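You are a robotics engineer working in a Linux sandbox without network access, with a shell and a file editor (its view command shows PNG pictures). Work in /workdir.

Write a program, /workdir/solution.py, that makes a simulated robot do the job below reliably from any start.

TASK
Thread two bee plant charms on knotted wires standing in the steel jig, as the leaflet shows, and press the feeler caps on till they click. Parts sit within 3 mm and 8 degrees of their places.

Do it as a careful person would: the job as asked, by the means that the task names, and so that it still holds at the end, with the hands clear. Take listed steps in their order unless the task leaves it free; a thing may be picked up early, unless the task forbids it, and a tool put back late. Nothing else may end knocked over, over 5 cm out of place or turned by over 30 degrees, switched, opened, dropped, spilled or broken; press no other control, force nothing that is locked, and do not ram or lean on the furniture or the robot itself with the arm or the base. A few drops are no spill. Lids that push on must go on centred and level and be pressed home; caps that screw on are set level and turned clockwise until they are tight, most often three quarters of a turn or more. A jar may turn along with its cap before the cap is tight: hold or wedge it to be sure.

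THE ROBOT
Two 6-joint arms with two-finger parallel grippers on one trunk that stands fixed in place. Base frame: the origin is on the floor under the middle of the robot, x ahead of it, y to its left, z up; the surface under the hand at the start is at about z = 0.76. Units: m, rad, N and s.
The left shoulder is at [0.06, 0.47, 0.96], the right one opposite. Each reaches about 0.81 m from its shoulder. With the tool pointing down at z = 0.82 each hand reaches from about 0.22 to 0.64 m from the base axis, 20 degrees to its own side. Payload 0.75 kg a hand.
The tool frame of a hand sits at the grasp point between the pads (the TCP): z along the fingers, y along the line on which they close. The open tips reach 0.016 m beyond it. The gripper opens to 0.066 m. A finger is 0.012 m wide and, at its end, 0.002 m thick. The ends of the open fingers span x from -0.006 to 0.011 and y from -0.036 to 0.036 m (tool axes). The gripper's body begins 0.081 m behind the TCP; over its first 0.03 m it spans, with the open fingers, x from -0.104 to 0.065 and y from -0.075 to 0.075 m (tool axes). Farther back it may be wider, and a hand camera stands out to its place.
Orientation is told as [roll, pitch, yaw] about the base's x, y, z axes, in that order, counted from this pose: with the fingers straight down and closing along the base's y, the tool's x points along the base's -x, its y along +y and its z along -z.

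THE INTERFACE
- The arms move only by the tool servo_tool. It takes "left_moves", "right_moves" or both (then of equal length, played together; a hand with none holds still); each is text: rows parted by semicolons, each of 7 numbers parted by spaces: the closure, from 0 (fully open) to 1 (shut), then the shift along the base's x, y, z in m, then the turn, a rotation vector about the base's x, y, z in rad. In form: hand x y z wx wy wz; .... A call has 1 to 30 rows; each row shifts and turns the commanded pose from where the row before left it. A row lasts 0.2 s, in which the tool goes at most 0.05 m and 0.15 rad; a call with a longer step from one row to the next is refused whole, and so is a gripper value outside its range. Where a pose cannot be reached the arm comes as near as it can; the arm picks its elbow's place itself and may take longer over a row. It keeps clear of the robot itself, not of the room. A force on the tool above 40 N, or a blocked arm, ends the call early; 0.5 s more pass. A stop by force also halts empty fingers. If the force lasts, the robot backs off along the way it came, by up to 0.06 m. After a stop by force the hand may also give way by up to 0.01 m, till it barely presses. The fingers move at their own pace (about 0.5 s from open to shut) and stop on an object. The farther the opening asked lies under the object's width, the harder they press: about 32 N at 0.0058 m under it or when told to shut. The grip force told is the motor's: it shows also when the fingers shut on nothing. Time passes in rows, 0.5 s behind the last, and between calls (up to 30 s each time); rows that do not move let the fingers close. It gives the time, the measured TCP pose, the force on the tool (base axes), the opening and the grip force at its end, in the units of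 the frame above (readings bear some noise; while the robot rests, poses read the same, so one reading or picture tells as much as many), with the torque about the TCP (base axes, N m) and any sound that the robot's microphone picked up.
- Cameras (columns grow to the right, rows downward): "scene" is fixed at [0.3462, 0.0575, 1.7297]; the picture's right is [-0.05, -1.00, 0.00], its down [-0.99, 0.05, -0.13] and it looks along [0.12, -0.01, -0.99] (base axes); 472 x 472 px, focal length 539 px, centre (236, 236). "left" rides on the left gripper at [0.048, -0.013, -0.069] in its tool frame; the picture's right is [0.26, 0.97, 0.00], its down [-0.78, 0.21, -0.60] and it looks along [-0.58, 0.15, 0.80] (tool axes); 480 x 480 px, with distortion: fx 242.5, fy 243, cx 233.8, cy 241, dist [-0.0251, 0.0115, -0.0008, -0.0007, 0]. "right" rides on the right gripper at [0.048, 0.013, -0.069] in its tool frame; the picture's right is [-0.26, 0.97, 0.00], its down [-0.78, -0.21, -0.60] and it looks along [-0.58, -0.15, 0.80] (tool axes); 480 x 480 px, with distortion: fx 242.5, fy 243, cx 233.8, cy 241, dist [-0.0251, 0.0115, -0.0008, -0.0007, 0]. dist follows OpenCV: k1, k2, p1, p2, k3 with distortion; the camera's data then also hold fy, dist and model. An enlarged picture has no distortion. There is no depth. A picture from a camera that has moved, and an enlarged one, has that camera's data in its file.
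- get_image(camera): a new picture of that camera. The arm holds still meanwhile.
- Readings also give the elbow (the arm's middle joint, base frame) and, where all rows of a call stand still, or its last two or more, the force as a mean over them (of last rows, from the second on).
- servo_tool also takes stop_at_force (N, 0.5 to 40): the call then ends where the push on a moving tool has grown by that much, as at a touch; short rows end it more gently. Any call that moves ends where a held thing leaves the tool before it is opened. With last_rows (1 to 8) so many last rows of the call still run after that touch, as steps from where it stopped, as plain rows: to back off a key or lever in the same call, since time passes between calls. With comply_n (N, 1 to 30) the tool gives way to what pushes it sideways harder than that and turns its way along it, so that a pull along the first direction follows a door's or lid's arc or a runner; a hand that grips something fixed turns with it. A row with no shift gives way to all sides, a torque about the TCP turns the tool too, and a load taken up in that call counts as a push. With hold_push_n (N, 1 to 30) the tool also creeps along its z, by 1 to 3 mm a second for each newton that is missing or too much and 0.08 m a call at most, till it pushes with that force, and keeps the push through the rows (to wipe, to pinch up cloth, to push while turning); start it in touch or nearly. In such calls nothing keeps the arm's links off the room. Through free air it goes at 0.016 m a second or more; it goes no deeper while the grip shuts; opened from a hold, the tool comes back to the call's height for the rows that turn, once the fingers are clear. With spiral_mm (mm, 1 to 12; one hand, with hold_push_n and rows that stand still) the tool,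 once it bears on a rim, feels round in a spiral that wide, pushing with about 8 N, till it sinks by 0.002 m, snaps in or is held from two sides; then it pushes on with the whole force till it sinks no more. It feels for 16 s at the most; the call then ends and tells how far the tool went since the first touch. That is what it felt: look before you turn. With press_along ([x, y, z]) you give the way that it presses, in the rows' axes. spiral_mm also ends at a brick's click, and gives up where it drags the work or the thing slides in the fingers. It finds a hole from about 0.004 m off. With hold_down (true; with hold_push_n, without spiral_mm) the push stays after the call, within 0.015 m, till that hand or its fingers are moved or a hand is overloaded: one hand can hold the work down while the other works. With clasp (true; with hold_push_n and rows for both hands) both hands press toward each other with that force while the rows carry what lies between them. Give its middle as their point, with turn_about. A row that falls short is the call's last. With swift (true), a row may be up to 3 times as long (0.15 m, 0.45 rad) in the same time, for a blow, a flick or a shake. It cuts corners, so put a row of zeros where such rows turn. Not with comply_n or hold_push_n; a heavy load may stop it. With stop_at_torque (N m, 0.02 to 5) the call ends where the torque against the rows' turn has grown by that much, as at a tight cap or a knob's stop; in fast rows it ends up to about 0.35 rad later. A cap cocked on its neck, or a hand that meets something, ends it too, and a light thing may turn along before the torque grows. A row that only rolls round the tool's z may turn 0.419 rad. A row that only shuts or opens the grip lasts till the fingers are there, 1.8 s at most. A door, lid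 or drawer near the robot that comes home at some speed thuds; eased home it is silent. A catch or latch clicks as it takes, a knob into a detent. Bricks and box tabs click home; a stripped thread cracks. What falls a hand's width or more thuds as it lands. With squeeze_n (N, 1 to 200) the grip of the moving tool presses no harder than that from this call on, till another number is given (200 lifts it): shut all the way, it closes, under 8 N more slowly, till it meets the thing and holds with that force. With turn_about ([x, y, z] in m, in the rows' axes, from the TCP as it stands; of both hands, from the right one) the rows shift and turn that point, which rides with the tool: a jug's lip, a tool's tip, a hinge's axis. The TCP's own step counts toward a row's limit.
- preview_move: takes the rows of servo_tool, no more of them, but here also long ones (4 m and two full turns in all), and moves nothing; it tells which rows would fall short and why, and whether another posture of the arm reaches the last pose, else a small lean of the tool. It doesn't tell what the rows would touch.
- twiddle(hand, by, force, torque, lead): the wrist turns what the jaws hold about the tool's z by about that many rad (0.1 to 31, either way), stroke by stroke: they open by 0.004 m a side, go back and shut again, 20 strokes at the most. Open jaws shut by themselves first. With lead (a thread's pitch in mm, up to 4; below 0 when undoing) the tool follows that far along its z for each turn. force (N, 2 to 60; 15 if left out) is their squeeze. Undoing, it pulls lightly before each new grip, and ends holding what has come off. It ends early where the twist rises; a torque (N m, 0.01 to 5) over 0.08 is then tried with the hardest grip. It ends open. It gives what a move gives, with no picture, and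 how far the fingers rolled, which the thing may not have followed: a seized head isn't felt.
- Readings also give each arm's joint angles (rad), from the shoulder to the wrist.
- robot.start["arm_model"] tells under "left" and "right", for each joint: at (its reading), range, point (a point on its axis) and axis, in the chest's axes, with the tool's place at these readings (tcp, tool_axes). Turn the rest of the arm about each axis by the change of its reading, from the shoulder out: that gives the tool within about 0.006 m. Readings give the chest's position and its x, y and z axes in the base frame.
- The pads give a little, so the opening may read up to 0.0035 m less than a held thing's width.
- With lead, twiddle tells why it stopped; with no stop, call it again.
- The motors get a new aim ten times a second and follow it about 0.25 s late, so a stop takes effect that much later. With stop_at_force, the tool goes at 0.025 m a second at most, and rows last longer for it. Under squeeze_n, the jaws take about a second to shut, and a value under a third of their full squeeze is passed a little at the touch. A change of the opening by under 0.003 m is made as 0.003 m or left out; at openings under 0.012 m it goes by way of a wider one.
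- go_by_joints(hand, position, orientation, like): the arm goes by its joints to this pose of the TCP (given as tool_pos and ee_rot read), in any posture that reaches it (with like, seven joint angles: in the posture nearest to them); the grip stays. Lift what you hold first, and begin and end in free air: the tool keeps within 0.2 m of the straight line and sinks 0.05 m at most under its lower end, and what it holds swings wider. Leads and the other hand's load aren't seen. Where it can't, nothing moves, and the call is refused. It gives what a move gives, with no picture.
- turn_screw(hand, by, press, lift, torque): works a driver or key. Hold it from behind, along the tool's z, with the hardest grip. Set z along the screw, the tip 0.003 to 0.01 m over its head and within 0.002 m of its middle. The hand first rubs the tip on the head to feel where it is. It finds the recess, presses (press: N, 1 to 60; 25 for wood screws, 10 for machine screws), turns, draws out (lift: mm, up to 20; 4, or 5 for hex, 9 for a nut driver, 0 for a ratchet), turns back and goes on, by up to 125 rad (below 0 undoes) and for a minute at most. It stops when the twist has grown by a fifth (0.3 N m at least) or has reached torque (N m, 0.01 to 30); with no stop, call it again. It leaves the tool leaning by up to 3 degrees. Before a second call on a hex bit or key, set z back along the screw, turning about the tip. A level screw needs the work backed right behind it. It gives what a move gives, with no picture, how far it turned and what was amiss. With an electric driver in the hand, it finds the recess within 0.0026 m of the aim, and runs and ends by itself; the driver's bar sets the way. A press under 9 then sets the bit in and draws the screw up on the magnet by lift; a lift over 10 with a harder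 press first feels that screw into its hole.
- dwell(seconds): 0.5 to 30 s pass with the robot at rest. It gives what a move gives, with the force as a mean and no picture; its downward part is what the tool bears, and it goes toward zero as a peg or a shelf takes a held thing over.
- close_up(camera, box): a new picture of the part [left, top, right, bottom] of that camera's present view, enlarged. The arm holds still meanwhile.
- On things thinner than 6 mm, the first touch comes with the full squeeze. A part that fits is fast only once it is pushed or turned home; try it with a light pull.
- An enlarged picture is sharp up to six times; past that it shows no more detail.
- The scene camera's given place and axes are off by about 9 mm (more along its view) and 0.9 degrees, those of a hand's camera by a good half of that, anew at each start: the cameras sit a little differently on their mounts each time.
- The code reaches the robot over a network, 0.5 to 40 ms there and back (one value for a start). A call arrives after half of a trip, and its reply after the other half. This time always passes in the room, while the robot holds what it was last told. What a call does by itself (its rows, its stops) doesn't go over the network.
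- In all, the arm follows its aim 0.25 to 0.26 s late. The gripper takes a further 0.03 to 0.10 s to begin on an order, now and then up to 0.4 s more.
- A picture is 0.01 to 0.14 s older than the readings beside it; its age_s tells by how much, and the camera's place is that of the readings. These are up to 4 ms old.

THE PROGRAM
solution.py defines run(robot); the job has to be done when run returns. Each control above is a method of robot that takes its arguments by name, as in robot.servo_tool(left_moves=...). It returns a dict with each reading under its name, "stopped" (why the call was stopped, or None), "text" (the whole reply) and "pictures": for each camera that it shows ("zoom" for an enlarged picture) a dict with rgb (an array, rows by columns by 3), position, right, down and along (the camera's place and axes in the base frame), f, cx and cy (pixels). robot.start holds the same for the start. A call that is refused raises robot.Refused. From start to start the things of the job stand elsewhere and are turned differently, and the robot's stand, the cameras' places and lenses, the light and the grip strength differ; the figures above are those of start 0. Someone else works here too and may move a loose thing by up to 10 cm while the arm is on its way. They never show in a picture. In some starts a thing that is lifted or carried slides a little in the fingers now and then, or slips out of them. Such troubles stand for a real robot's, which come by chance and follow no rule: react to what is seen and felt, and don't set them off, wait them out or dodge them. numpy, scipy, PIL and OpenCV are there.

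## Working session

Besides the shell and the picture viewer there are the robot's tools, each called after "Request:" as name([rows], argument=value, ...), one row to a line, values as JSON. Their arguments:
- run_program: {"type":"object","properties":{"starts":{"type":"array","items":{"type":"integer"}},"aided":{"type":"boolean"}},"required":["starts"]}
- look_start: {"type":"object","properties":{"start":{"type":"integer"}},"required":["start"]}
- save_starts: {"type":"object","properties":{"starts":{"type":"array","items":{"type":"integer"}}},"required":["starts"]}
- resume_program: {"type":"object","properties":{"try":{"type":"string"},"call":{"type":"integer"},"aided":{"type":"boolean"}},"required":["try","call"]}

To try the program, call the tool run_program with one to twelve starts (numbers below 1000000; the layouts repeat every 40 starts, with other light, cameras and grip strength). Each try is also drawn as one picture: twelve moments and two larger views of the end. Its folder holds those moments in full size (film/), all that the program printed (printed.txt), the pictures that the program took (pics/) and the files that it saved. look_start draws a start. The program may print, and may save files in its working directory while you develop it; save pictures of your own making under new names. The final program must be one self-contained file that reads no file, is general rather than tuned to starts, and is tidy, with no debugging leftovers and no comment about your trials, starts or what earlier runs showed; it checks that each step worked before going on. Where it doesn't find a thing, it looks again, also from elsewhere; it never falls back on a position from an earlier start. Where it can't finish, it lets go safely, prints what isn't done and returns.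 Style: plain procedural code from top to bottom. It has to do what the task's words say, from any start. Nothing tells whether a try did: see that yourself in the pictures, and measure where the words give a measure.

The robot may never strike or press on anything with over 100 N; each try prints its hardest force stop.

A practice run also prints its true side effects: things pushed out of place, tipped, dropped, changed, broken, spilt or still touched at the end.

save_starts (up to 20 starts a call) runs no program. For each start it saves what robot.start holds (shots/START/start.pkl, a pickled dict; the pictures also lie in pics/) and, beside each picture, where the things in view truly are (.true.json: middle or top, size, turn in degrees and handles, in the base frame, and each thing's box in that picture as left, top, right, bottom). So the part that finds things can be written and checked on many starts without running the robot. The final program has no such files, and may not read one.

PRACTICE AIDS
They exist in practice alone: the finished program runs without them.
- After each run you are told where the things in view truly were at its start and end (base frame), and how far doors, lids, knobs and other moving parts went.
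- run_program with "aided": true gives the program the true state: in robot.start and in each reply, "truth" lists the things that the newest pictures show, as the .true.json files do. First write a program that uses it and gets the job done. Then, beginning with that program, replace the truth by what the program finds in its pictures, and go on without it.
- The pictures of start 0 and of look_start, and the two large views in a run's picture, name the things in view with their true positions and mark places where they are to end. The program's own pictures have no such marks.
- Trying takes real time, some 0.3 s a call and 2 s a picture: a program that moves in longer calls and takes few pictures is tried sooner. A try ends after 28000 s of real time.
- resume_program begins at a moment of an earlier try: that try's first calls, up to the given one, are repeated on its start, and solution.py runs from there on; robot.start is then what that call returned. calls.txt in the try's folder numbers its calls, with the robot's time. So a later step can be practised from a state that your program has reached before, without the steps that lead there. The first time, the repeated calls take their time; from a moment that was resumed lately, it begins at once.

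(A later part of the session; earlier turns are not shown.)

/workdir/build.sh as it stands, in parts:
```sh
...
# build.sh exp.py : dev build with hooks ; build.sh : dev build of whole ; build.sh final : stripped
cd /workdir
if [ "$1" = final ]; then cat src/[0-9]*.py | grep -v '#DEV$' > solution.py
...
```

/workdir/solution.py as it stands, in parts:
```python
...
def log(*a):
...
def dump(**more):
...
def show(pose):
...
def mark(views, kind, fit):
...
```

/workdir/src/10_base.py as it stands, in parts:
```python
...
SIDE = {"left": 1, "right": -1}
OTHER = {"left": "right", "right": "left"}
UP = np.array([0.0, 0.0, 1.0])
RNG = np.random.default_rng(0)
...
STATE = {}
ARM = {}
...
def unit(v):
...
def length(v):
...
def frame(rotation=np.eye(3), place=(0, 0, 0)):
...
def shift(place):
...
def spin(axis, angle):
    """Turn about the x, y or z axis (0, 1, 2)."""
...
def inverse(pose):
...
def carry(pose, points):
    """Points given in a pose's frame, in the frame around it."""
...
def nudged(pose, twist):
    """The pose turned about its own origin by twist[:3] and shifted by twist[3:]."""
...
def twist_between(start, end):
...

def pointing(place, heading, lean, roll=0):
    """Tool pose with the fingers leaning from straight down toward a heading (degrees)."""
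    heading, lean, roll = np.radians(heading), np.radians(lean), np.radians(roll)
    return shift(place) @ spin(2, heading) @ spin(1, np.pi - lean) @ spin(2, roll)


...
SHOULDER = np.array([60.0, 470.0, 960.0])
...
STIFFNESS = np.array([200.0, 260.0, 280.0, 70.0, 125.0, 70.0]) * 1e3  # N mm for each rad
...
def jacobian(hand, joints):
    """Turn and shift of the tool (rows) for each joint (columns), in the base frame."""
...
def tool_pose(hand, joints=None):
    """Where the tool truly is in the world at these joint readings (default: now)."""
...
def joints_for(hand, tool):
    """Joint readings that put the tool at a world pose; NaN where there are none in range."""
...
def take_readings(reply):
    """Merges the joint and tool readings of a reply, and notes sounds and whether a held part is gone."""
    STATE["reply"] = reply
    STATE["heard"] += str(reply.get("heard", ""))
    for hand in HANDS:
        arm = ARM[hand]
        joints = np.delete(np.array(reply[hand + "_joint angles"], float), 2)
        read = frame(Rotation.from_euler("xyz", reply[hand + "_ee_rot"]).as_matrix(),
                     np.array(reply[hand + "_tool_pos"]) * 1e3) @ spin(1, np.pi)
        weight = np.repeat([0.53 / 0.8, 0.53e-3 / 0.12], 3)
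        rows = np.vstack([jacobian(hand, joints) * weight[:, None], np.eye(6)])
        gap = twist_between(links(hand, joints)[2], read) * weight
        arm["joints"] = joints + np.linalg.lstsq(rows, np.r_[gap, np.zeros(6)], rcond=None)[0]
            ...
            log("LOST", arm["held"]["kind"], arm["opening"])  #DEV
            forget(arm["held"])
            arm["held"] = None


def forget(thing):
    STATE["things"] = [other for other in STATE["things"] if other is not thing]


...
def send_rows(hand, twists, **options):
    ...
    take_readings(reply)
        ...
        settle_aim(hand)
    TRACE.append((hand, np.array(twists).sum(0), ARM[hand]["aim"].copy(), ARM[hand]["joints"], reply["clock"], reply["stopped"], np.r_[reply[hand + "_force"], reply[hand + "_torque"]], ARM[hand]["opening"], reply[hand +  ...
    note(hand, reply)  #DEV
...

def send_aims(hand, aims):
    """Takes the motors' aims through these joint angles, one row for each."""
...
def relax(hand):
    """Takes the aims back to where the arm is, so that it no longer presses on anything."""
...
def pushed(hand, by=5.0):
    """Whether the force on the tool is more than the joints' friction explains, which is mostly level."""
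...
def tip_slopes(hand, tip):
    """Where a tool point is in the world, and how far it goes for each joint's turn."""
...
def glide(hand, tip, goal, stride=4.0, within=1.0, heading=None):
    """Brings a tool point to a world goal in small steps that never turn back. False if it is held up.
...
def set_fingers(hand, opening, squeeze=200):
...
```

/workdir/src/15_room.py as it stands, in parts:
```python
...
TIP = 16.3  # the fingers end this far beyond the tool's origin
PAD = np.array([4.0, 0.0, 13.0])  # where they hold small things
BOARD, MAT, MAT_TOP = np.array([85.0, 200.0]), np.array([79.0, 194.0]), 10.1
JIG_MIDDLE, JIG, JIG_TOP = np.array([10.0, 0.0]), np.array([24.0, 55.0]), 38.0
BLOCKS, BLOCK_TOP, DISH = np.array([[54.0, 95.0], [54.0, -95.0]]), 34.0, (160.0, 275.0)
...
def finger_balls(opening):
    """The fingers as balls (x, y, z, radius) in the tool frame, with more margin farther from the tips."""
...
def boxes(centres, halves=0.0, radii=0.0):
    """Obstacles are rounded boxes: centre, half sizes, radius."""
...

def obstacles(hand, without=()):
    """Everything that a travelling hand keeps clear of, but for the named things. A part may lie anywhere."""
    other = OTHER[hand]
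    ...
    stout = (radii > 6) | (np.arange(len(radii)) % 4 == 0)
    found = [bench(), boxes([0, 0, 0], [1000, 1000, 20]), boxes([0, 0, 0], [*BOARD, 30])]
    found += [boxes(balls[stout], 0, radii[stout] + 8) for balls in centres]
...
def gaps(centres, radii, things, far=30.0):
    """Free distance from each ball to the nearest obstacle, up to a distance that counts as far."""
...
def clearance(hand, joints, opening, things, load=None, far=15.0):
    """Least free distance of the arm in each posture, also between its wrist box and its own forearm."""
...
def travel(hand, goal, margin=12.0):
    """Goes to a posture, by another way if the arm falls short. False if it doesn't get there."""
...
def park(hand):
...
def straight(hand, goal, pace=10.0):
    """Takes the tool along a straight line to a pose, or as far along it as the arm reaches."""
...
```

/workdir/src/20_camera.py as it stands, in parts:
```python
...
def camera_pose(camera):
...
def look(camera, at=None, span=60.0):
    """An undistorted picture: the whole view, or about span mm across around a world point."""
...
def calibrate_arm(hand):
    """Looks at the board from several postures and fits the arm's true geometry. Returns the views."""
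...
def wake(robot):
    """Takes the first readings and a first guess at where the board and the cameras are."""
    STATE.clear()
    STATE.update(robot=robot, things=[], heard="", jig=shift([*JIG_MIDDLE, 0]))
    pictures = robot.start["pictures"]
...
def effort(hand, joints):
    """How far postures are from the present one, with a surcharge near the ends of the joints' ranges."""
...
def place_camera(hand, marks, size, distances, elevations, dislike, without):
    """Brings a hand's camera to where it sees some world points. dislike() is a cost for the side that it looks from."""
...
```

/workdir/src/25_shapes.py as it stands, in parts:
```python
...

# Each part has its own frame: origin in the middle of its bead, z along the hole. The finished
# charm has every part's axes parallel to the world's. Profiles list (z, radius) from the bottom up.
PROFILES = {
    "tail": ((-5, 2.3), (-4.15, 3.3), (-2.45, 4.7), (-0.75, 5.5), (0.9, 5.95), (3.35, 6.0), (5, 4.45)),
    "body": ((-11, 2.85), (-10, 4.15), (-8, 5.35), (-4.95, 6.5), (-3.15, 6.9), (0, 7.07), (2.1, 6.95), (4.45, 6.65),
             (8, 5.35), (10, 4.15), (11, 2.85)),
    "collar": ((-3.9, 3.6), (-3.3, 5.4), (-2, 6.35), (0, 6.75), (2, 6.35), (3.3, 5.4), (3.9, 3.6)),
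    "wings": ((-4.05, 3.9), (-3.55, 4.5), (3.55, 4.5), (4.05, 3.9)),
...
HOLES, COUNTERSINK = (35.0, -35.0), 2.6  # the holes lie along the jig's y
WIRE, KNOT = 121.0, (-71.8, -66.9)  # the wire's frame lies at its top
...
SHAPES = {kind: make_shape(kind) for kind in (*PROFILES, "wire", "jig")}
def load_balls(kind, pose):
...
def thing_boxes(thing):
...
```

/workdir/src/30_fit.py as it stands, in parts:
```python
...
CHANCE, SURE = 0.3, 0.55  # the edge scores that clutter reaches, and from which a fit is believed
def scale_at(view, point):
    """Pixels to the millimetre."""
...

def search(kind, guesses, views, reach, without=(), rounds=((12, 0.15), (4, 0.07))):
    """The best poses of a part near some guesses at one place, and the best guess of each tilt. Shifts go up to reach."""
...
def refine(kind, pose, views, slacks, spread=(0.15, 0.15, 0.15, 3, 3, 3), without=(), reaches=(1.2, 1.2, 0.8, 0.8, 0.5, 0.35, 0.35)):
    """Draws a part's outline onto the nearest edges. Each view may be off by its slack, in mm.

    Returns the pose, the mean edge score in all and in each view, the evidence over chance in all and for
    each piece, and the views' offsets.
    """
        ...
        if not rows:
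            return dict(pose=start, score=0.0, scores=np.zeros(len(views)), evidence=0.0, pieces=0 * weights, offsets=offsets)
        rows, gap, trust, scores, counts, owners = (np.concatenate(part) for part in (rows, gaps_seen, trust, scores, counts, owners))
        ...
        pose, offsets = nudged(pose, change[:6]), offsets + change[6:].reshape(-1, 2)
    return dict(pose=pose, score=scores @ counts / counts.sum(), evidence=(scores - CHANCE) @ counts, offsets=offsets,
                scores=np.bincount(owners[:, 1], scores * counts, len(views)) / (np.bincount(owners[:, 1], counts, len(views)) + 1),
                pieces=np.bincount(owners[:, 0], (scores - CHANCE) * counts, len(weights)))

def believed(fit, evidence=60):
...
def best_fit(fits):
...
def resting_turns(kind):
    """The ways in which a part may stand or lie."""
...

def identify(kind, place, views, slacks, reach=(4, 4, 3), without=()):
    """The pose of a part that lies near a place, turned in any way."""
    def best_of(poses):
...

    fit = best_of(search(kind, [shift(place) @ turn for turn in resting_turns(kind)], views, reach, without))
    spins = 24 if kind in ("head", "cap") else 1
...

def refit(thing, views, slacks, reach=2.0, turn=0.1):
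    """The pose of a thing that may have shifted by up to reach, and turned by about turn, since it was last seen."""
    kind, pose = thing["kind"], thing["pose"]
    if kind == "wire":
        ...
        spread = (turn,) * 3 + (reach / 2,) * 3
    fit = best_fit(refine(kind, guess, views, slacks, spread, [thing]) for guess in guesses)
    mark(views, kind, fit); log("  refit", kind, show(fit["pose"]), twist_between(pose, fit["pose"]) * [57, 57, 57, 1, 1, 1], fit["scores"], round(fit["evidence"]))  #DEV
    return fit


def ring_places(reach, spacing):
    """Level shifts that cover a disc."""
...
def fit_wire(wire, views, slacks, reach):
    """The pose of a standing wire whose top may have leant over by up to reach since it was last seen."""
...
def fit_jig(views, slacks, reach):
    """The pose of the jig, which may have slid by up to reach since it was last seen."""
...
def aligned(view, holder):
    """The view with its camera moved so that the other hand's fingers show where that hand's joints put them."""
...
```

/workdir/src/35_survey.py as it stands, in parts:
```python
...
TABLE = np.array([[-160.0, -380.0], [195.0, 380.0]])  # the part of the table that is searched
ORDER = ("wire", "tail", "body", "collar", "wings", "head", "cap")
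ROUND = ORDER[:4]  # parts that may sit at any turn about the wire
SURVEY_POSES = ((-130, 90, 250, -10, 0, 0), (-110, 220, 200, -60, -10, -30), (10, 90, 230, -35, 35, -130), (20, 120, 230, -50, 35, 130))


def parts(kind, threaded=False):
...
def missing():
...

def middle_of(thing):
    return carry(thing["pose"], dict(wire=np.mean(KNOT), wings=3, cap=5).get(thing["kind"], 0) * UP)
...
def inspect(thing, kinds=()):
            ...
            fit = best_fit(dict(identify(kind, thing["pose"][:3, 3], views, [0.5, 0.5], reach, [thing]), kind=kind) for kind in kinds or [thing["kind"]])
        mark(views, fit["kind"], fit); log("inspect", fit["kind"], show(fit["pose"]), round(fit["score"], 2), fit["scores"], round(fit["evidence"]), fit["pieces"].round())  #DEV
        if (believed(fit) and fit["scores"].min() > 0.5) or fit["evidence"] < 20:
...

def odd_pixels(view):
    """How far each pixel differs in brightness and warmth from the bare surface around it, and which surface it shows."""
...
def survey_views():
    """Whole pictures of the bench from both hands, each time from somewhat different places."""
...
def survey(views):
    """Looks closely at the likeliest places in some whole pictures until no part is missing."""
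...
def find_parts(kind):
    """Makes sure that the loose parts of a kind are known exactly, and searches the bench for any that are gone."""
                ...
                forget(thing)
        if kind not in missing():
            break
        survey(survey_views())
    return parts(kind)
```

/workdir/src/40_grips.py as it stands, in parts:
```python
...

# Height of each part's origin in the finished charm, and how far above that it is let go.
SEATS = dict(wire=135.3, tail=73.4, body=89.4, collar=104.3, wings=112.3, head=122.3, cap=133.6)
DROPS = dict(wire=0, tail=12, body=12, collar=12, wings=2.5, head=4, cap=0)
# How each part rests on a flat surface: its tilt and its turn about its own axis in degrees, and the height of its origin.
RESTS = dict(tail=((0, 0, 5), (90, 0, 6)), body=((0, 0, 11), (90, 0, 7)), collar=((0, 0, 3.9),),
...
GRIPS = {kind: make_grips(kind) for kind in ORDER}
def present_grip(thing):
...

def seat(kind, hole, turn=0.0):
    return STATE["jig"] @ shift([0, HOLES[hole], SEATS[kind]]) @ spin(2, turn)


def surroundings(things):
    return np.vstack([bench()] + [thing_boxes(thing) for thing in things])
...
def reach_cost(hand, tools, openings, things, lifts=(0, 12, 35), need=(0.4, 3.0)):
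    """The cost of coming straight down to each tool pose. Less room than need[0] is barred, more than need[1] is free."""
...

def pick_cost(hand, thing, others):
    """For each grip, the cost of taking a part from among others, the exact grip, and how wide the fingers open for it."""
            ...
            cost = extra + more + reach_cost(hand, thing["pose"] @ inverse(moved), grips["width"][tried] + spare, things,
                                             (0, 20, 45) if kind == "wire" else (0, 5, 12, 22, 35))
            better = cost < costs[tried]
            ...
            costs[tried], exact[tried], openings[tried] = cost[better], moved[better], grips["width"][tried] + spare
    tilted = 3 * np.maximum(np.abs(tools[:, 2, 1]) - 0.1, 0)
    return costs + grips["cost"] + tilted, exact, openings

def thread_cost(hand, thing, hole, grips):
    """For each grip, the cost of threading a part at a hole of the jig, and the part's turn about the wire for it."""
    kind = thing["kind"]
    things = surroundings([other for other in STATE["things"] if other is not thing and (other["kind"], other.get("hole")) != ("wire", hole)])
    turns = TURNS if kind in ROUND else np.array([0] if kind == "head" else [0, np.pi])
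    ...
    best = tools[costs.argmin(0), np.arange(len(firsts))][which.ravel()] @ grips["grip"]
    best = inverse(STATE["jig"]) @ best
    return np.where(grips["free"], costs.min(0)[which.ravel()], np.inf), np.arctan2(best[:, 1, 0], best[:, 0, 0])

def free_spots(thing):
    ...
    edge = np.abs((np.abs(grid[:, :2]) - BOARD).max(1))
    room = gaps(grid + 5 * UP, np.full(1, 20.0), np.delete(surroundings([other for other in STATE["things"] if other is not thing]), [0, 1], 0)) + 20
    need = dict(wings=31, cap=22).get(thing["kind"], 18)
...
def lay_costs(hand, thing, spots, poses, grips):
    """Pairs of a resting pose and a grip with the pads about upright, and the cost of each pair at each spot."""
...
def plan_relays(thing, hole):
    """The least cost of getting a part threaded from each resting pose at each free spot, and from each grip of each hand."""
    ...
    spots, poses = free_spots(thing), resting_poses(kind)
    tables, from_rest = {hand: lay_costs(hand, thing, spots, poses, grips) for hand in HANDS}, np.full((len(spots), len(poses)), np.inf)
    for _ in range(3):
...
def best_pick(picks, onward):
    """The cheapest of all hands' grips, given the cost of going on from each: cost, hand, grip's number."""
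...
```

```bash
cd /workdir; cp -r src /tmp/src_before_handle; python - <<'EOF'
import re
def sub(f,a,b,n=1):
    s=open(f).read(); assert s.count(a)>=1,(f,a); open(f,'w').write(s.replace(a,b) if n==0 else s.replace(a,b,n))
sub('src/10_base.py','''            forget(arm["held"])
            arm["held"] = None
''','''            forget(arm["held"])
            arm["held"] = None
        if arm["held"]:
            arm["held"]["pose"] = tool_pose(hand) @ arm["held"]["grip"]
''')
sub('src/15_room.py','''def obstacles(hand, without=()):
    """Everything that a travelling hand keeps clear of, but for the named things. A part may lie anywhere."""''','''def obstacles(hand, without=(), anywhere=20):
    """Everything that a hand keeps clear of, but for the named things. An unseen part of some height may lie anywhere."""''')
sub('src/15_room.py','boxes([0, 0, 0], [1000, 1000, 20]), boxes([0, 0, 0], [*BOARD, 30])]','boxes([0, 0, 0], [1000, 1000, anywhere]), boxes([0, 0, 0], [*BOARD, MAT_TOP + anywhere])]')
# refine: visible length per view
sub('src/30_fit.py','''    Returns the pose, the mean edge score in all and in each view, the evidence over chance in all and for
    each piece, and the views' offsets.''','''    Returns the pose, the mean edge score in all and in each view, how much outline each view shows, the
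    evidence over chance in all and for each piece, and the views' offsets.''')
sub('src/30_fit.py','''return dict(pose=start, score=0.0, scores=np.zeros(len(views)), evidence=0.0, pieces=0 * weights, offsets=offsets)''',
 '''nothing = np.zeros(len(views))
            return dict(pose=start, score=0.0, evidence=0.0, offsets=offsets, shown=nothing, scores=nothing, pieces=0 * weights)''')
sub('src/30_fit.py','''    return dict(pose=pose, score=scores @ counts / counts.sum(), evidence=(scores - CHANCE) @ counts, offsets=offsets,
                scores=np.bincount(owners[:, 1], scores * counts, len(views)) / (np.bincount(owners[:, 1], counts, len(views)) + 1),
''','''    shown = np.bincount(owners[:, 1], counts, len(views))
    return dict(pose=pose, score=scores @ counts / counts.sum(), evidence=(scores - CHANCE) @ counts, offsets=offsets,
                shown=shown, scores=np.bincount(owners[:, 1], scores * counts, len(views)) / (shown + 1),
''')
sub('src/30_fit.py','''def identify(kind, place, views, slacks, reach=(4, 4, 3), without=()):
    """The pose of a part that lies near a place, turned in any way."""''','''def identify(kind, place, views, slacks, reach, without, upright):
    """The pose of a part that is near a place, upright or else turned in any way."""''')
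sub('src/30_fit.py','''    fit = best_of(search(kind, [shift(place) @ turn for turn in resting_turns(kind)], views, reach, without))''',
'''    guesses = [shift(place) @ turn for turn in resting_turns(kind) if turn[2, 2] > 0.99 or not upright]
    fit = best_of(search(kind, guesses, views, reach, without, ((4, 0.1),) if upright else ((12, 0.15), (4, 0.07))))''')
sub('src/30_fit.py','''def search(kind, guesses, views, reach, without=(), rounds=((12, 0.15), (4, 0.07))):''','''def search(kind, guesses, views, reach, without, rounds):''')
sub('src/30_fit.py','''    fit = best_fit(refine(kind, guess, views, slacks, spread, [thing]) for guess in guesses)
''','''    fit = best_fit(refine(kind, guess, views, slacks, spread, [thing]) for guess in guesses)
    if kind in ROUND:
        fit["pose"] = fit["pose"] @ spin(2, -yaw_of(inverse(pose) @ fit["pose"]))
''')
sub('src/10_base.py','''def pointing(''','''def yaw_of(pose):
    return np.arctan2(pose[..., 1, 0], pose[..., 0, 0])


def pointing(''')
sub('src/35_survey.py','''ORDER = ("wire", "tail", "body", "collar", "wings", "head", "cap")
ROUND = ORDER[:4]  # parts that may sit at any turn about the wire
''','')
sub('src/25_shapes.py','''# Each part has its own frame''','''ORDER = ("wire", "tail", "body", "collar", "wings", "head", "cap")
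ROUND = ORDER[:4]  # parts that may sit at any turn about the wire
# Height of each part's origin in the finished charm.
SEATS = dict(wire=135.3, tail=73.4, body=89.4, collar=104.3, wings=112.3, head=122.3, cap=133.6)
# Each part has its own frame''')
sub('src/40_grips.py','''# Height of each part's origin in the finished charm, and how far above that it is let go.
SEATS = dict(wire=135.3, tail=73.4, body=89.4, collar=104.3, wings=112.3, head=122.3, cap=133.6)
DROPS = dict(wire=0, tail=12, body=12, collar=12, wings=2.5, head=4, cap=0)
''','''DROPS = dict(wire=0, tail=12, body=12, collar=12, wings=2.5, head=4, cap=0)  # how far above its seat each part is let go
''')
sub('src/40_grips.py','''def seat(kind, hole, turn=0.0):
    return STATE["jig"] @ shift([0, HOLES[hole], SEATS[kind]]) @ spin(2, turn)


''','')
sub('src/40_grips.py','''    best = inverse(STATE["jig"]) @ best
    return np.where(grips["free"], costs.min(0)[which.ravel()], np.inf), np.arctan2(best[:, 1, 0], best[:, 0, 0])''',
'''    return np.where(grips["free"], costs.min(0)[which.ravel()], np.inf), yaw_of(inverse(STATE["jig"]) @ best)''')
sub('src/40_grips.py','''                                             (0, 20, 45) if kind == "wire" else (0, 5, 12, 22, 35))''','''                                             lifts_of(thing))''')
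sub('src/40_grips.py','''def pick_cost(''','''def lifts_of(thing):
    """Heights on the way up from a grip on a thing, up to where the hand is clear of it."""
    return (0, 20, 45) if thing["kind"] == "wire" else (0, 5, 12, 22, 35) + (55,) * ("hole" in thing)


def pick_cost(''')
sub('src/40_grips.py','''    tilted = 3 * np.maximum(np.abs(tools[:, 2, 1]) - 0.1, 0)
    return costs + grips["cost"] + tilted, exact, openings''','''    costs += grips["cost"] + 3 * np.maximum(np.abs(tools[:, 2, 1]) - 0.1, 0)
    for failed in thing.get("failed", []):
        costs += 2 * np.exp(-((tools[:, :3, :3] - failed[:3, :3]) ** 2).sum((1, 2)) / 0.3)
    return costs, exact, openings''')
s=open('src/35_survey.py').read()
a=s.index('def middle_of'); b=s.index('def odd_pixels')
new='''def stack(hole):
    """The wire at a hole of the jig and the parts on it, from the bottom up."""
    return [thing for kind in ORDER for thing in parts(kind, True) if thing["hole"] == hole]


def open_holes(kind):
    return [hole for hole in (0, 1) if len(stack(hole)) == ORDER.index(kind)]


def seat(kind, hole, turn=0.0):
    return STATE["jig"] @ shift([0, HOLES[hole], SEATS[kind]]) @ spin(2, turn)


def lean_through(hole, point):
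    """Leans the wire at a hole, with the parts on it, so that it runs through a world point."""
    foot = carry(seat("wire", hole), (12 - WIRE) * UP)
    axis = nudged(shift(foot), np.r_[np.cross(UP, unit(point - foot)), 0, 0, 0])
    for thing in stack(hole):
        thing["pose"] = axis @ shift((SEATS[thing["kind"]] - foot[2]) * UP) @ spin(2, yaw_of(thing["pose"]))


def middle_of(thing):
    return carry(thing["pose"], dict(wire=np.mean(KNOT), wings=3, cap=5).get(thing["kind"], 0) * UP)


def span_of(thing):
    return dict(wire=75, wings=72, cap=40).get(thing["kind"], 34) + 2 * thing["doubt"]


def nearer_hand(place):
    return "left" if carry(inverse(ARM["left"]["base"]), place)[1] > 0 else "right"


def look_from_elsewhere(hand, thing, eyes, elevations, facing, span):
    """One more close picture of a thing, from another side than some earlier eyes; none if there is no such place."""
    at = middle_of(thing)
    covered = unit(np.reshape(eyes, (-1, 3)) - at)
    marks = at + ring_places(4, 4) + np.outer([0, 3, -3, 3, -3, 3, -3], UP)
    placed = place_camera(hand, marks, span_of(thing) * 0.6, (110, 220), elevations,
                          lambda sides: 4 * np.exp(5 * (np.abs(sides @ covered.T) - 1)).sum(1) - sides @ facing, [thing])
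    return [look(hand, at, span)] if placed else []


def eyes_of(views):
    return [view["pose"][:3, 3] for view in views]


def tidy_pose(kind, pose):
    """Of the poses that look the same, the one with the part's y level and its z up, or else toward the nearer shoulder."""
    hand = nearer_hand(pose[:3, 3])
    inward = unit(carry(ARM[hand]["base"], SHOULDER * [1, SIDE[hand], 1]) - pose[:3, 3]) * [1, 1, 0]
    if kind in ("body", "collar") and pose[:3, 2] @ (UP + 0.5 * inward) < 0:
        pose = pose @ spin(0, np.pi)
    return pose @ spin(2, np.arctan2(pose[2, 1], pose[2, 0])) if kind in ROUND and abs(pose[2, 2]) < 0.9 else pose


def inspect(thing, kinds=(), hand=None):
    """Finds the kind and the exact pose of a thing that is within its doubt of where it is thought to be."""
    hand, views = hand or nearer_hand(thing["pose"][:3, 3]), []
    upright = "hole" in thing or thing["kind"] == "wire"
    elevations, front = ((5, 50), np.array([-1.0, 0, 0])) if upright else ((20, 75), np.zeros(3))
    park(OTHER[hand])
    for _ in range(2):
        for _ in range(2):
            views += look_from_elsewhere(hand, thing, eyes_of(views), elevations, front, span_of(thing))
        if len(views) < 2:
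            return False
        reach = (thing["doubt"] + 2, thing["doubt"] + 2, 3 if upright else 5)
        if thing["kind"] == "wire":
            fit = dict(fit_wire(thing, views[-2:], [0.4, 0.4], 4), kind="wire")
        else:
            fit = best_fit(dict(identify(kind, thing["pose"][:3, 3], views[-2:], [0.5, 0.5], reach, [thing], upright), kind=kind)
                           for kind in kinds or [thing["kind"]])
        mark(views[-2:], fit["kind"], fit); log("inspect", fit["kind"], show(fit["pose"]), round(fit["score"], 2), fit["scores"], round(fit["evidence"]), fit["pieces"].round())  #DEV
        seen = believed(fit, 35 if upright else 60)
        if (seen and fit["scores"].min() > 0.5) or (fit["evidence"] < 20 and not upright):
            break
        if not upright:
            thing["pose"] = fit["pose"]
    if not seen:
        return False
    thing.update(kind=fit["kind"], pose=fit["pose"], doubt=0)
    views = views[-2:]
    for extra in range(4 if thing["kind"] == "head" else 0):
        if fit["pieces"][-2:].sum() > 35:
            break
        facing = -2 * thing["pose"][:3, 0] * (extra % 2 == 0)
        views += look_from_elsewhere(hand, thing, eyes_of(views), (15, 75), facing, span_of(thing))
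        fit = identify("head", thing["pose"][:3, 3], views, [0.5] * len(views), (2, 2, 2), [thing], upright)
        mark(views, "head", fit); log("  eyes", show(fit["pose"]), round(fit["score"], 2), fit["pieces"].round())  #DEV
        thing["pose"] = fit["pose"]
    thing.update(pose=tidy_pose(thing["kind"], thing["pose"]), views=views[-2:])
    return True


def seen_in_place(kind, hole):
    """Looks whether a part of a kind sits at its place at a hole of the jig, and notes it if so."""
    thing = dict(kind=kind, pose=seat(kind, hole), hole=hole, doubt=2)
    if not inspect(thing) or thing["pose"][2, 3] < SEATS[kind] - 2.5:
        return False
    STATE["things"].append(thing)
    if kind == "wire":
        lean_through(hole, thing["pose"][:3, 3])
    return True


'''
s=s[:a]+new+s[b:]
s=s.replace('''        if kind not in missing():
            break
        survey(survey_views())''','''        for hole in open_holes(kind):
            if kind in missing():
                seen_in_place(kind, hole)
        if kind not in missing():
            break
        survey(survey_views())''')
open('src/35_survey.py','w').write(s)
EOF
cat > src/50_handle.py <<'EOF'
# ---------------------------------------------------------------- taking parts, laying them down and pushing them

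def move_off(hand, way, careful):
    """Shifts the tool along a way, the first part of it in small steps."""
    start = tool_pose(hand)
    if pushed(hand, 4):
        relax(hand)
    glide(hand, PAD, carry(start, PAD) + careful * unit(way), 4, 2, way)
    straight(hand, shift(way) @ start)


def withdraw(hand):
    """Takes the fingers away from what lies between them, along the freest line."""
    tool, steps = tool_pose(hand), np.array([2.0, 4, 7, 10, 14, 19, 25, 32, 42])
    ways = unit(np.vstack([UP, RNG.normal(0, 0.5, (200, 3)) + unit(UP - tool[:3, 2])]))
    joints = joints_for(hand, shift(ways[:, None] * steps[:, None]) @ tool)
    room, usable = np.full(joints.shape[:2], -3.0), ~np.isnan(joints[..., 0])
    if usable.any():
        room[usable] = clearance(hand, joints[usable], ARM[hand]["opening"], obstacles(hand, anywhere=0))
    best = (np.exp(-room / 2).sum(1) - 0.2 * ways[:, 2]).argmin()
    log("  withdraw", ways[best], room[best])  #DEV
    move_off(hand, steps[-1] * ways[best], 14)


def let_go(hand, rest):
    """Opens the fingers and withdraws them from a part that then comes to a resting pose."""
    arm, thing = ARM[hand], ARM[hand]["held"]
    if pushed(hand, 3):
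        relax(hand)
    arm["held"] = None
    set_fingers(hand, arm["opening"] + (12 if 14 < arm["opening"] < 30 else 9))
    if thing:
        thing.update(pose=rest, doubt=0)
    withdraw(hand)


def still_there(hand, thing, reach):
    """Corrects the pose of a thing by the camera of the hand that reaches for it. False if it has moved."""
    views = thing["views"] + [look(hand, middle_of(thing), span_of(thing))]
    fit = refit(thing, views, [0.7, 0.7, 0.02], reach, 0.04)
    if fit["shown"][2] > 10 and fit["scores"][2] < 0.45:
        return False
    thing["pose"] = fit["pose"]
    return True


def reach_for(hand, thing, grip):
    """Brings the open fingers around a thing. False if it has moved or they don't get there."""
    def tool(height):
        return shift(height * away) @ thing["pose"] @ inverse(grip)

    away = unit((thing["pose"] @ inverse(grip))[:3, 2] * [-1, -1, -0.5]) if thing["kind"] == "wire" else UP
    if not travel(hand, joints_for(hand, tool(lifts_of(thing)[-1]))) or not still_there(hand, thing, 2.5):
        return False
    straight(hand, tool(lifts_of(thing)[-1] - 15))
    for allowed in (1.4, 1.8, 2.4):
        glide(hand, PAD, carry(tool(9), PAD), 4, 2, -away)
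        if not still_there(hand, thing, 1.5):
            return False
        glide(hand, PAD, carry(tool(0), PAD), 3, 0.8, -away)
        miss = carry(inverse(tool_pose(hand)) @ tool(0), PAD) - PAD
        log("  at grip", miss, STATE["reply"][hand + "_force"])  #DEV
        if length(miss) < allowed:
            return True
        if pushed(hand, 4):
            relax(hand)
        glide(hand, PAD, carry(tool(15), PAD), 4, 2, away)
    return False


def grasp(hand, thing, picks, number):
    """Shuts the fingers on a thing with one of the grips that were weighed for it. False if they don't hold it."""
    kind, arm = thing["kind"], ARM[hand]
    grip, opening = picks[hand][1][number], picks[hand][2][number]
    log("grasp", kind, hand, show(thing["pose"]), "width", GRIPS[kind]["width"][number], "open", opening, "cost", picks[hand][0][number].round(1), "tool z", (thing["pose"] @ inverse(grip))[:3, 2], "x", (thing["pose"] @ inverse(grip))[:3, 0])  #DEV
    park(OTHER[hand])
    set_fingers(hand, opening)
    if reach_for(hand, thing, grip):
        set_fingers(hand, 0, dict(wings=12, cap=200).get(kind, 15))
        log("  shut", arm["opening"], STATE["reply"][hand + "_finger_force"])  #DEV
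        if -4 < arm["opening"] - GRIPS[kind]["width"][number] < 2.5:
            held = inverse(tool_pose(hand)) @ thing["pose"]
            held[1, 3] = grip[1, 3]
            thing.update(grip=held, width=arm["opening"], free=GRIPS[kind]["free"][number])
            arm["held"] = thing
            return True
        set_fingers(hand, opening)
    if length(carry(tool_pose(hand), PAD) - middle_of(thing)) < 60:
        withdraw(hand)
    thing.update(doubt=6, failed=thing.get("failed", []) + [thing["pose"] @ inverse(grip)])
    return False


def take(hand, thing, picks, number):
    """Picks a loose part up. False if it isn't in the hand afterwards."""
    place = thing["pose"]
    if not grasp(hand, thing, picks, number):
        return False
    move_off(hand, lifts_of(thing)[-1] * UP, 28 if thing["kind"] == "wire" else 12)
    if not ARM[hand]["held"]:
        STATE["things"].append(dict(thing, pose=place, doubt=6, failed=thing.get("failed", []) + [tool_pose(hand)]))
    return ARM[hand]["held"] is thing


def hold_out(hand, thing):
    """Holds a part out between the arms: a wire upright, a bead with its mouth toward the other hand."""
    wanted = -UP if thing["kind"] == "wire" else unit([-0.3, -SIDE[hand], 0.3])
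    tools = frame(Rotation.from_quat(RNG.normal(size=(3000, 4))).as_matrix(), [-70, ARM[hand]["base"][1, 3], 200]) @ shift(-PAD)
    joints = joints_for(hand, tools)
    cost = 0.3 * effort(hand, joints) + 4 * (tools @ thing["grip"])[:, :3, 2] @ wanted + SIDE[hand] * tools[:, 1, 2]
    return any(travel(hand, joints[choice]) for choice in np.argsort(cost)[:16:4])


def watching_span(thing):
    """How wide a picture has to be to show a held part and the fingers."""
    return max(span_of(thing) + 14, thing["width"] + 45, 56)


def study(hand, thing):
    """Finds exactly how a part sits in the fingers, with the cameras of both hands. False if that stays in doubt."""
    kind, views = thing["kind"], []
    if not (park(OTHER[hand]) and hold_out(hand, thing) and ARM[hand]["held"]):
        return False
    elevations, facing = ((-20, 35), np.zeros(3)) if kind == "wire" else ((-30, 75), -2 * thing["pose"][:3, 2])
    for _ in range(2):
        eyes = [camera_pose(hand)[:3, 3]] + eyes_of(views)
        views += [aligned(view, hand) for view in look_from_elsewhere(OTHER[hand], thing, eyes, elevations, facing, watching_span(thing))]
    views.append(look(hand, middle_of(thing), span_of(thing)))
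    if not ARM[hand]["held"]:
        return False
    pivot, fits = tool_pose(hand) @ shift(PAD), []
    for pitch in np.radians([0, 25, -25, 50, -50, 75, -75, 100, -100]):
        pose = pivot @ spin(1, pitch) @ inverse(pivot) @ thing["pose"]
        for flip in (0, np.pi)[:1 + (kind == "head")]:
            fits.append(refit(thing, views, [0.25] * (len(views) - 1) + [0.02], 3, 0.25, pose @ spin(0, flip)))
        fit = best_fit(fits)
        if believed(fit) and fit["scores"].min() > 0.5:
            break
    log("  studied", show(fit["pose"]), twist_between(thing["grip"], inverse(tool_pose(hand)) @ fit["pose"]) * [57, 57, 57, 1, 1, 1], fit["scores"], round(fit["evidence"]), fit["pieces"].round())  #DEV
    if believed(fit):
        thing.update(pose=fit["pose"], grip=inverse(tool_pose(hand)) @ fit["pose"])
    return believed(fit) and len(views) > 1


def lay_down(hand, hole):
    """Lays the held part on a free spot, turned so that it is easily taken again and threaded at a hole."""
    thing = ARM[hand]["held"]
    plan = plan_relays(thing, hole)
    rests, _, costs = lay_costs(hand, thing, plan["spots"], plan["poses"], present_grip(thing))
    costs = costs + np.minimum(plan["from_rest"][:, rests], 20)
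    park(OTHER[hand])
    for choice in np.argsort(costs, None)[:12:3]:
        spot, number = np.unravel_index(choice, costs.shape)
        rest = shift(plan["spots"][spot]) @ plan["poses"][rests[number]]
        log("lay down", show(rest), costs[spot, number].round(1))  #DEV
        if np.isfinite(costs[spot, number]) and travel(hand, joints_for(hand, shift(35 * UP) @ rest @ inverse(thing["grip"]))):
            straight(hand, shift(14 * UP) @ rest @ inverse(thing["grip"]))
            glide(hand, thing["grip"][:3, 3], rest[:3, 3] - 0.8 * UP, 3, 0.7, -UP)
            log("  laid", show(thing["pose"]), STATE["reply"][hand + "_force"])  #DEV
            let_go(hand, rest)
            thing.update(doubt=6, failed=[])
            break
    return not ARM[hand]["held"]


def pushed_poses(thing, tools, ways, stroke):
    """Where strokes of the shut fingers along level ways would leave a part."""
    balls, fingers = SHAPES[thing["kind"]]["balls"], np.array(finger_balls(0))[:42]
    poses, rows = np.tile(thing["pose"], (len(tools), 1, 1)), np.arange(len(tools))
    gyration = np.mean(length(balls[:, :3]) ** 2) + 20
    for step in np.arange(1, stroke + 1):
        centres = carry(poses, balls[:, :3])
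        apart = centres[:, :, None] - carry(shift(step * ways) @ tools, fingers[:, :3])[:, None]
        depth = (balls[:, 3:] + fingers[:, 3] - length(apart)).reshape(len(tools), -1)
        touched, finger = np.divmod(depth.argmax(1), len(fingers))
        normal = unit(unit(apart[rows, touched, finger] * [1, 1, 0]) + 0.3 * ways)
        lever = np.cross(centres[rows, touched] - poses[:, :3, 3], normal)[:, 2]
        slide = np.maximum(depth.max(1), 0) / (1 + lever ** 2 / gyration)
        poses = frame(spin(2, slide * lever / gyration)[:, :3, :3] @ poses[:, :3, :3], poses[:, :3, 3] + slide[:, None] * normal)
    return poses


def plan_pushes(hand, thing, others, stroke, count=12000):
    """Random strokes of the shut fingers that would bring a part into the open: cost, tool at the start, way, and its new pose."""
    balls, draw = load_balls(thing["kind"], thing["pose"]), lambda low, high: RNG.uniform(low, high, count)
    floor = MAT_TOP * (np.abs(thing["pose"][:2, 3]) < BOARD).all()
    ways, aims = spin(2, draw(-np.pi, np.pi))[:, :3, 0], balls[RNG.integers(len(balls), size=count)]
    starts = aims[:, :3] - ways * (aims[:, 3] + draw(2, 9))[:, None] + RNG.normal(0, 3, (count, 3))
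    starts[:, 2] = floor + draw(1.5, 5)
    tools = pointing(starts, draw(-130, 70) * SIDE[hand], draw(0, 50), draw(-180, 180)) @ shift([-PAD[0], 0, -TIP])
    costs, things = np.zeros(count), surroundings(others)
    for run, lifts, around in ((0, lifts_of(thing), np.vstack([things, thing_boxes(thing)])), (stroke / 2, (0,), things), (stroke, (0, 12, 35), things)):
        usable = np.isfinite(costs)
        costs[usable] += reach_cost(hand, shift(run * ways[usable]) @ tools[usable], np.zeros(usable.sum()), around, lifts) / 2
    best = np.argsort(costs)[:min(400, np.isfinite(costs).sum())]
    if len(best) == 0:
        return []
    poses = pushed_poses(thing, tools[best], ways[best], stroke)
    walls = np.delete(things, [0, 1][:1 + (floor > 0)], 0)
    before = gaps(balls[:, :3], balls[:, 3], walls, 18)
    room = gaps(carry(poses, SHAPES[thing["kind"]]["balls"][:, :3]), balls[:, 3], walls, 18)
    moved = length(carry(inverse(thing["pose"]) @ poses, SHAPES[thing["kind"]]["balls"][:, :3]) - SHAPES[thing["kind"]]["balls"][:, :3]).mean(1)
    usable = (room.min(1) > min(before.min(), 0) - 1.5) & (moved > 3)
    costs = costs[best] - 0.4 * (room.mean(1) - before.mean()) - 0.05 * moved
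    return [(costs[k], hand, tools[best[k]], ways[best[k]] * stroke, poses[k]) for k in np.argsort(costs) if usable[k]]


def least_pick_cost(thing, others):
    return min(pick_cost(hand, thing, others)[0].min() for hand in HANDS)


def choose_push(thing):
    """The stroke after which a part is most easily taken; None if there is none."""
    others, unlike = all_but(thing), []
    for push in sorted((push for hand in HANDS for stroke in (12, 24) for push in plan_pushes(hand, thing, others, stroke)), key=lambda push: push[0]):
        if len(unlike) < 6 and all(np.abs((push[4] - other[4])[:3] * [20, 20, 20, 1]).max() > 6 for other in unlike):
            unlike.append(push)
    return min(unlike, key=lambda push: push[0] + min(least_pick_cost(dict(thing, pose=push[4]), others), 6), default=None)


def push_free(thing):
    """Pushes a part that no grip reaches a little way into the open. False if that can't be done either."""
    push = choose_push(thing)
    if push is None:
        return False
    _, hand, tool, way, pose = push
    log("push", thing["kind"], hand, show(thing["pose"]), "->", show(pose), "from", carry(tool, PAD), "way", way, "tool z", tool[:3, 2], "y", tool[:3, 1], round(push[0], 1))  #DEV
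    park(OTHER[hand])
    set_fingers(hand, 0, 15)
    grip, tip = inverse(tool) @ thing["pose"], np.array([PAD[0], 0, TIP])
    if reach_for(hand, thing, grip):
        glide(hand, tip, carry(thing["pose"] @ inverse(grip), tip) + way, 3, 1.5, way)
        log("  pushed to", carry(tool_pose(hand), tip), STATE["reply"][hand + "_force"])  #DEV
        thing["pose"] = pose
    withdraw(hand)
    thing["doubt"] = 10
    return True


EOF
python - <<'EOF'
def sub(f,a,b,n=1):
    s=open(f).read(); assert s.count(a)>=1,(f,a); open(f,'w').write(s.replace(a,b) if n==0 else s.replace(a,b,n))
import os; os.chdir('/workdir')
sub('src/30_fit.py','''def refit(thing, views, slacks, reach=2.0, turn=0.1):
    """The pose of a thing that may have shifted by up to reach, and turned by about turn, since it was last seen."""
    kind, pose = thing["kind"], thing["pose"]''','''def refit(thing, views, slacks, reach, turn, pose=None):
    """The pose of a thing that may have shifted by up to reach, and turned by about turn, from its last or a given pose."""
    kind, pose = thing["kind"], thing["pose"] if pose is None else pose''')
sub('src/10_base.py','''def forget(thing):
    STATE["things"] = [other for other in STATE["things"] if other is not thing]''','''def all_but(thing):
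    return [other for other in STATE["things"] if other is not thing]


def forget(thing):
    STATE["things"] = all_but(thing)''')
sub('src/40_grips.py','[other for other in STATE["things"] if other is not thing]','all_but(thing)',0)
sub('src/40_grips.py','''[other for other in STATE["things"] if other is not thing and (other["kind"], other.get("hole")) != ("wire", hole)]''','''[other for other in all_but(thing) if (other["kind"], other.get("hole")) != ("wire", hole)]''')
EOF
cat > src/55_thread.py <<'EOF'
# ---------------------------------------------------------------- threading and pressing

def mouth_of(kind):
    """The point of a part that goes first: the wire's lower end, or the mouth of a bead's hole."""
    return (-WIRE if kind == "wire" else PROFILES[kind][0][0]) * UP


def entrance(hole):
    """Where the next part goes in: the top of the wire, or else the hole of the jig."""
    return stack(hole)[0]["pose"][:3, 3] if stack(hole) else carry(STATE["jig"], [0, HOLES[hole], JIG_TOP])


def over(thing, hole, turn, height):
    """The tool pose that holds a part upright with its mouth at a height over the entrance."""
    pose = frame(seat(thing["kind"], hole, turn)[:3, :3], entrance(hole) + height * UP - mouth_of(thing["kind"]))
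    return pose @ inverse(thing["grip"])


def watch(hand, thing, hole, turn):
    """Brings the free hand's camera to where it sees the entrance from across the holding hand's line of sight."""
    at, lowest = entrance(hole), SEATS[thing["kind"]] + DROPS[thing["kind"]] + mouth_of(thing["kind"])[2] - entrance(hole)[2]
    postures = [joints_for(hand, over(thing, hole, turn, height)) for height in np.linspace(lowest, 20, 4)[:3]]
    ARM[hand]["sweep"] = [joints for joints in postures if not np.isnan(joints[0])]
    own, into_jig = unit((camera_pose(hand)[:3, 3] - at)[:2]), thing["kind"] == "wire"
    marks = at + np.outer([1, 4, 10, 20, 30, 45] if into_jig else [-6, -3, 0, 3, 17, 22], UP)
    placed = place_camera(OTHER[hand], marks, 45, (120, 330), (10, 55) if into_jig else (-10, 50),
                          lambda sides: 3 * (unit(sides[:, :2]) @ own) ** 2 + 2 * sides[:, 2] ** 2 + 0.5 * sides[:, 1] ** 4, [thing])
    ARM[hand]["sweep"] = []
    return placed


def locate_entrance(hole, views, reach):
    """Finds the jig, or the wire at a hole, in views that are taken as exact. False if one of them doesn't show it."""
    slacks, standing = [0.1] * len(views), stack(hole)
    if not standing:
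        fit = fit_jig(views, slacks, reach)
        if believed(fit):
            STATE["jig"] = fit["pose"]
        return believed(fit)
    if standing[-1]["kind"] in ("wings", "head"):
        fit = refit(standing[-1], views, slacks, reach, 0.05)
        if believed(fit, 20):
            lean_through(hole, fit["pose"][:3, 3])
            reach = 1.3
    fit = fit_wire(standing[0], views, slacks, reach)
    seen = fit["score"] > 0.5 and ((fit["scores"] > 0.42) | (fit["shown"] < 6)).all() and fit["shown"].sum() > 8
    if seen:
        lean_through(hole, fit["pose"][:3, 3])
    return seen


def measure(hand, thing, hole, reach):
    """Looks with both hands whether the held part has slid, and where the entrance is. False if that isn't seen."""
    kind, span = thing["kind"], watching_span(thing) + 25 * (thing["kind"] == "wire")
    at = (entrance(hole) + middle_of(thing)) / 2 - 3 * UP
    views = [look(hand, at, span), aligned(look(OTHER[hand], at, span), hand)]
    kept = refine(kind, thing["pose"], views, [0.05, 0.3], (1e-3,) * 3 + (0.02,) * 3, [thing], (0.8, 0.5, 0.35, 0.35))
    fit = refit(thing, views, [0.02, 0.3], 2.5, 0.15)
    log("  kept", kept["scores"], round(kept["evidence"]), kept["offsets"][1])  #DEV
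    if believed(fit, 20) and fit["evidence"] > 1.15 * kept["evidence"] + 3:
        log("  SLID")  #DEV
        thing.update(pose=fit["pose"], grip=inverse(tool_pose(hand)) @ fit["pose"])
    else:
        fit = kept
    if fit["scores"][1] > SURE:
        views[1] = dict(views[1], centre=views[1]["centre"] + fit["offsets"][1] * scale_at(views[1], at))
    return locate_entrance(hole, views, reach) and fit["score"] > 0.5


def enter(hand, thing, hole, turn):
    """Brings the held part's mouth down through the entrance, anew each time that it comes to bear on something."""
    mouth = mouth_of(thing["kind"])
    if not measure(hand, thing, hole, 3.5) and not measure(hand, thing, hole, 7):
        return False
    for attempt in range(4):
        straight(hand, over(thing, hole, turn, 14))
        glide(hand, carry(thing["grip"], mouth), entrance(hole) + 6 * UP, 3, 1.5, -UP)
        measure(hand, thing, hole, 1.5 + 2 * (attempt > 0))
        aside = spin(2, RNG.uniform(0, 7))[:3, 0] * 0.5 * (attempt > 1)
        glide(hand, carry(thing["grip"], mouth), entrance(hole) + aside - 5 * UP, 2.5, 1.2, -UP)
        measure(hand, thing, hole, 2.6)
        if not ARM[hand]["held"]:
            return False
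        place = carry(thing["pose"], mouth) - entrance(hole)
        log("  in", place, STATE["reply"][hand + "_force"])  #DEV
        if place[2] < -2.8 and length(place[:2]) < 2.2:
            return True
        move_off(hand, (14 - place[2]) * UP, 6 - place[2])
    return False


def clicked():
    return "snap" in STATE["heard"] or "click" in STATE["heard"]


def press(hand, tip, lowest):
    """Presses a tool point straight down, ever harder, until there is a click or it has come down to a height."""
    arm, start = ARM[hand], carry(tool_pose(hand), tip)
    for _ in range(16):
        place, per_joint = tip_slopes(hand, tip)
        log("   press", place, STATE["reply"][hand + "_force"], STATE["heard"])  #DEV
        if clicked() or place[2] < lowest or STATE["reply"][hand + "_force"][2] > 28:
            break
        back = arm["base"][:3, :3].T @ (start - place) * [0.6, 0.6, 0]
        aim = arm["aim"] + per_joint @ (-2.2 * UP) / STIFFNESS + np.linalg.solve(jacobian(hand, arm["aim"]), np.r_[0, 0, 0, back])
        if not send_aims(hand, np.linspace(arm["aim"], aim, 3)[1:]):
            break
    relax(hand)


def set_home(hand, thing, hole, turn, drop):
    """Takes a held part that is on its wire down to a height over its seat, or presses it on if it is a cap, and lets go."""
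    rest, origin = seat(thing["kind"], hole, turn), thing["grip"][:3, 3]
    if thing["kind"] == "cap" and hole not in STATE["capped"]:
        press(hand, origin, SEATS["cap"] - 1.5)
        if clicked():
            STATE["capped"].append(hole)
    way = rest[:3, 3] + drop * UP - thing["pose"][:3, 3]
    way[2] *= thing["kind"] != "cap"
    if length(way) > 1.2 and ARM[hand]["held"]:
        glide(hand, origin, thing["pose"][:3, 3] + way, 5, 1.0)
    log("  home", show(thing["pose"]), STATE["reply"][hand + "_force"])  #DEV
    let_go(hand, rest)


def thread(hand, thing, hole, turn):
    """Threads the held part at a hole, or stands a wire in it. False if the part stays in the hand or isn't there afterwards."""
    STATE["heard"] = ""
    log("thread", thing["kind"], hand, hole, round(np.degrees(turn)), "tool z", over(thing, hole, turn, 20)[:3, 2], "x", over(thing, hole, turn, 20)[:3, 0])  #DEV
    if not (park(OTHER[hand]) and travel(hand, joints_for(hand, over(thing, hole, turn, 20))) and ARM[hand]["held"]):
        return False
    if not (watch(hand, thing, hole, turn) and enter(hand, thing, hole, turn)):
        return False
    set_home(hand, thing, hole, turn, DROPS[thing["kind"]])
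    forget(thing)
    return seen_in_place(thing["kind"], hole)


def wrong_turn(thing):
    """How far a threaded part is turned about the wire from the nearest turn that the leaflet shows."""
    period = 2 * np.pi if thing["kind"] == "head" else np.pi
    return 0 if thing["kind"] in ROUND else (yaw_of(inverse(STATE["jig"]) @ thing["pose"]) + period / 2) % period - period / 2


def fault_of(thing, turn=5.0, distance=2.2):
    """What is wrong with a threaded part, given how many degrees and mm it may be off; None if nothing is."""
    off = carry(inverse(seat(thing["kind"], thing["hole"])), thing["pose"][:3, 3])
    if thing["kind"] == "cap" and thing["hole"] not in STATE["capped"]:
        return "has not clicked"
    if abs(np.degrees(wrong_turn(thing))) > turn:
        return "is turned by %.0f degrees" % np.degrees(wrong_turn(thing))
    if abs(off[2]) > distance or (thing["kind"] == "cap" and length(off) > distance):
        return "is %.1f mm from its place" % length(off)
    return None


def reseat(thing):
    """Takes hold of a threaded part again, sets it right and looks at it."""
    picks = {hand: pick_cost(hand, thing, all_but(thing)) for hand in HANDS}
    cost, hand, number = best_pick(picks, dict.fromkeys(HANDS, np.where(GRIPS[thing["kind"]]["free"], 0, np.inf)))
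    STATE["heard"] = ""
    log("reseat", thing["kind"], fault_of(thing), cost)  #DEV
    if np.isfinite(cost) and grasp(hand, thing, picks, number):
        fit = refit(thing, [look(hand, middle_of(thing), span_of(thing))], [0.02], 1, 0.05)
        if believed(fit, 20):
            thing.update(pose=fit["pose"], grip=inverse(tool_pose(hand)) @ fit["pose"])
        turn = yaw_of(inverse(STATE["jig"]) @ thing["pose"]) - wrong_turn(thing)
        straight(hand, nudged(thing["pose"], np.r_[-np.clip(wrong_turn(thing), -0.6, 0.6) * UP, 0, 0, 0]) @ inverse(thing["grip"]), 3)
        set_home(hand, thing, thing["hole"], turn, 0.3)
    forget(thing)
    return seen_in_place(thing["kind"], thing["hole"])


EOF
cat > src/60_run.py <<'EOF'
# ---------------------------------------------------------------- the job

NAMES = dict(wire="wire", tail="tail bead", body="body bead", collar="collar bead", wings="pair of wings", head="head bead", cap="feeler cap")
AWKWARD = 3.5  # the cost from which a grip is too narrow or strained to count on


def prepare():
    """Calibrates both arms on the board and finds the parts. False if the board isn't seen well enough."""
    views = []
    for hand in HANDS:
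        park(OTHER[hand])
        seen = calibrate_arm(hand) or calibrate_arm(hand)
        if not seen:
            return False
        views += seen
    for side in (1, -1):
        for kind, place in (("wire", [*BLOCKS[0], 133.3]), ("tail", [-50, 105, 20.3]), ("collar", [-50, 155, 19.5])):
            STATE["things"].append(dict(kind=kind, pose=shift(np.multiply(place, [1, side, 1])), doubt=2))
    survey(views)
    for kind in missing():
        find_parts(kind)
    return True


def cost_when_due(thing):
    """The cost of taking a loose part at its step, when the wires stand in the jig with the earlier parts on them."""
    earlier = ORDER[:ORDER.index(thing["kind"])]
    stacks = [dict(kind=kind, pose=seat(kind, hole)) for kind in earlier for hole in (0, 1)]
    return least_pick_cost(thing, stacks + [other for other in all_but(thing) if other["kind"] not in earlier])


def fetch_hemmed_in():
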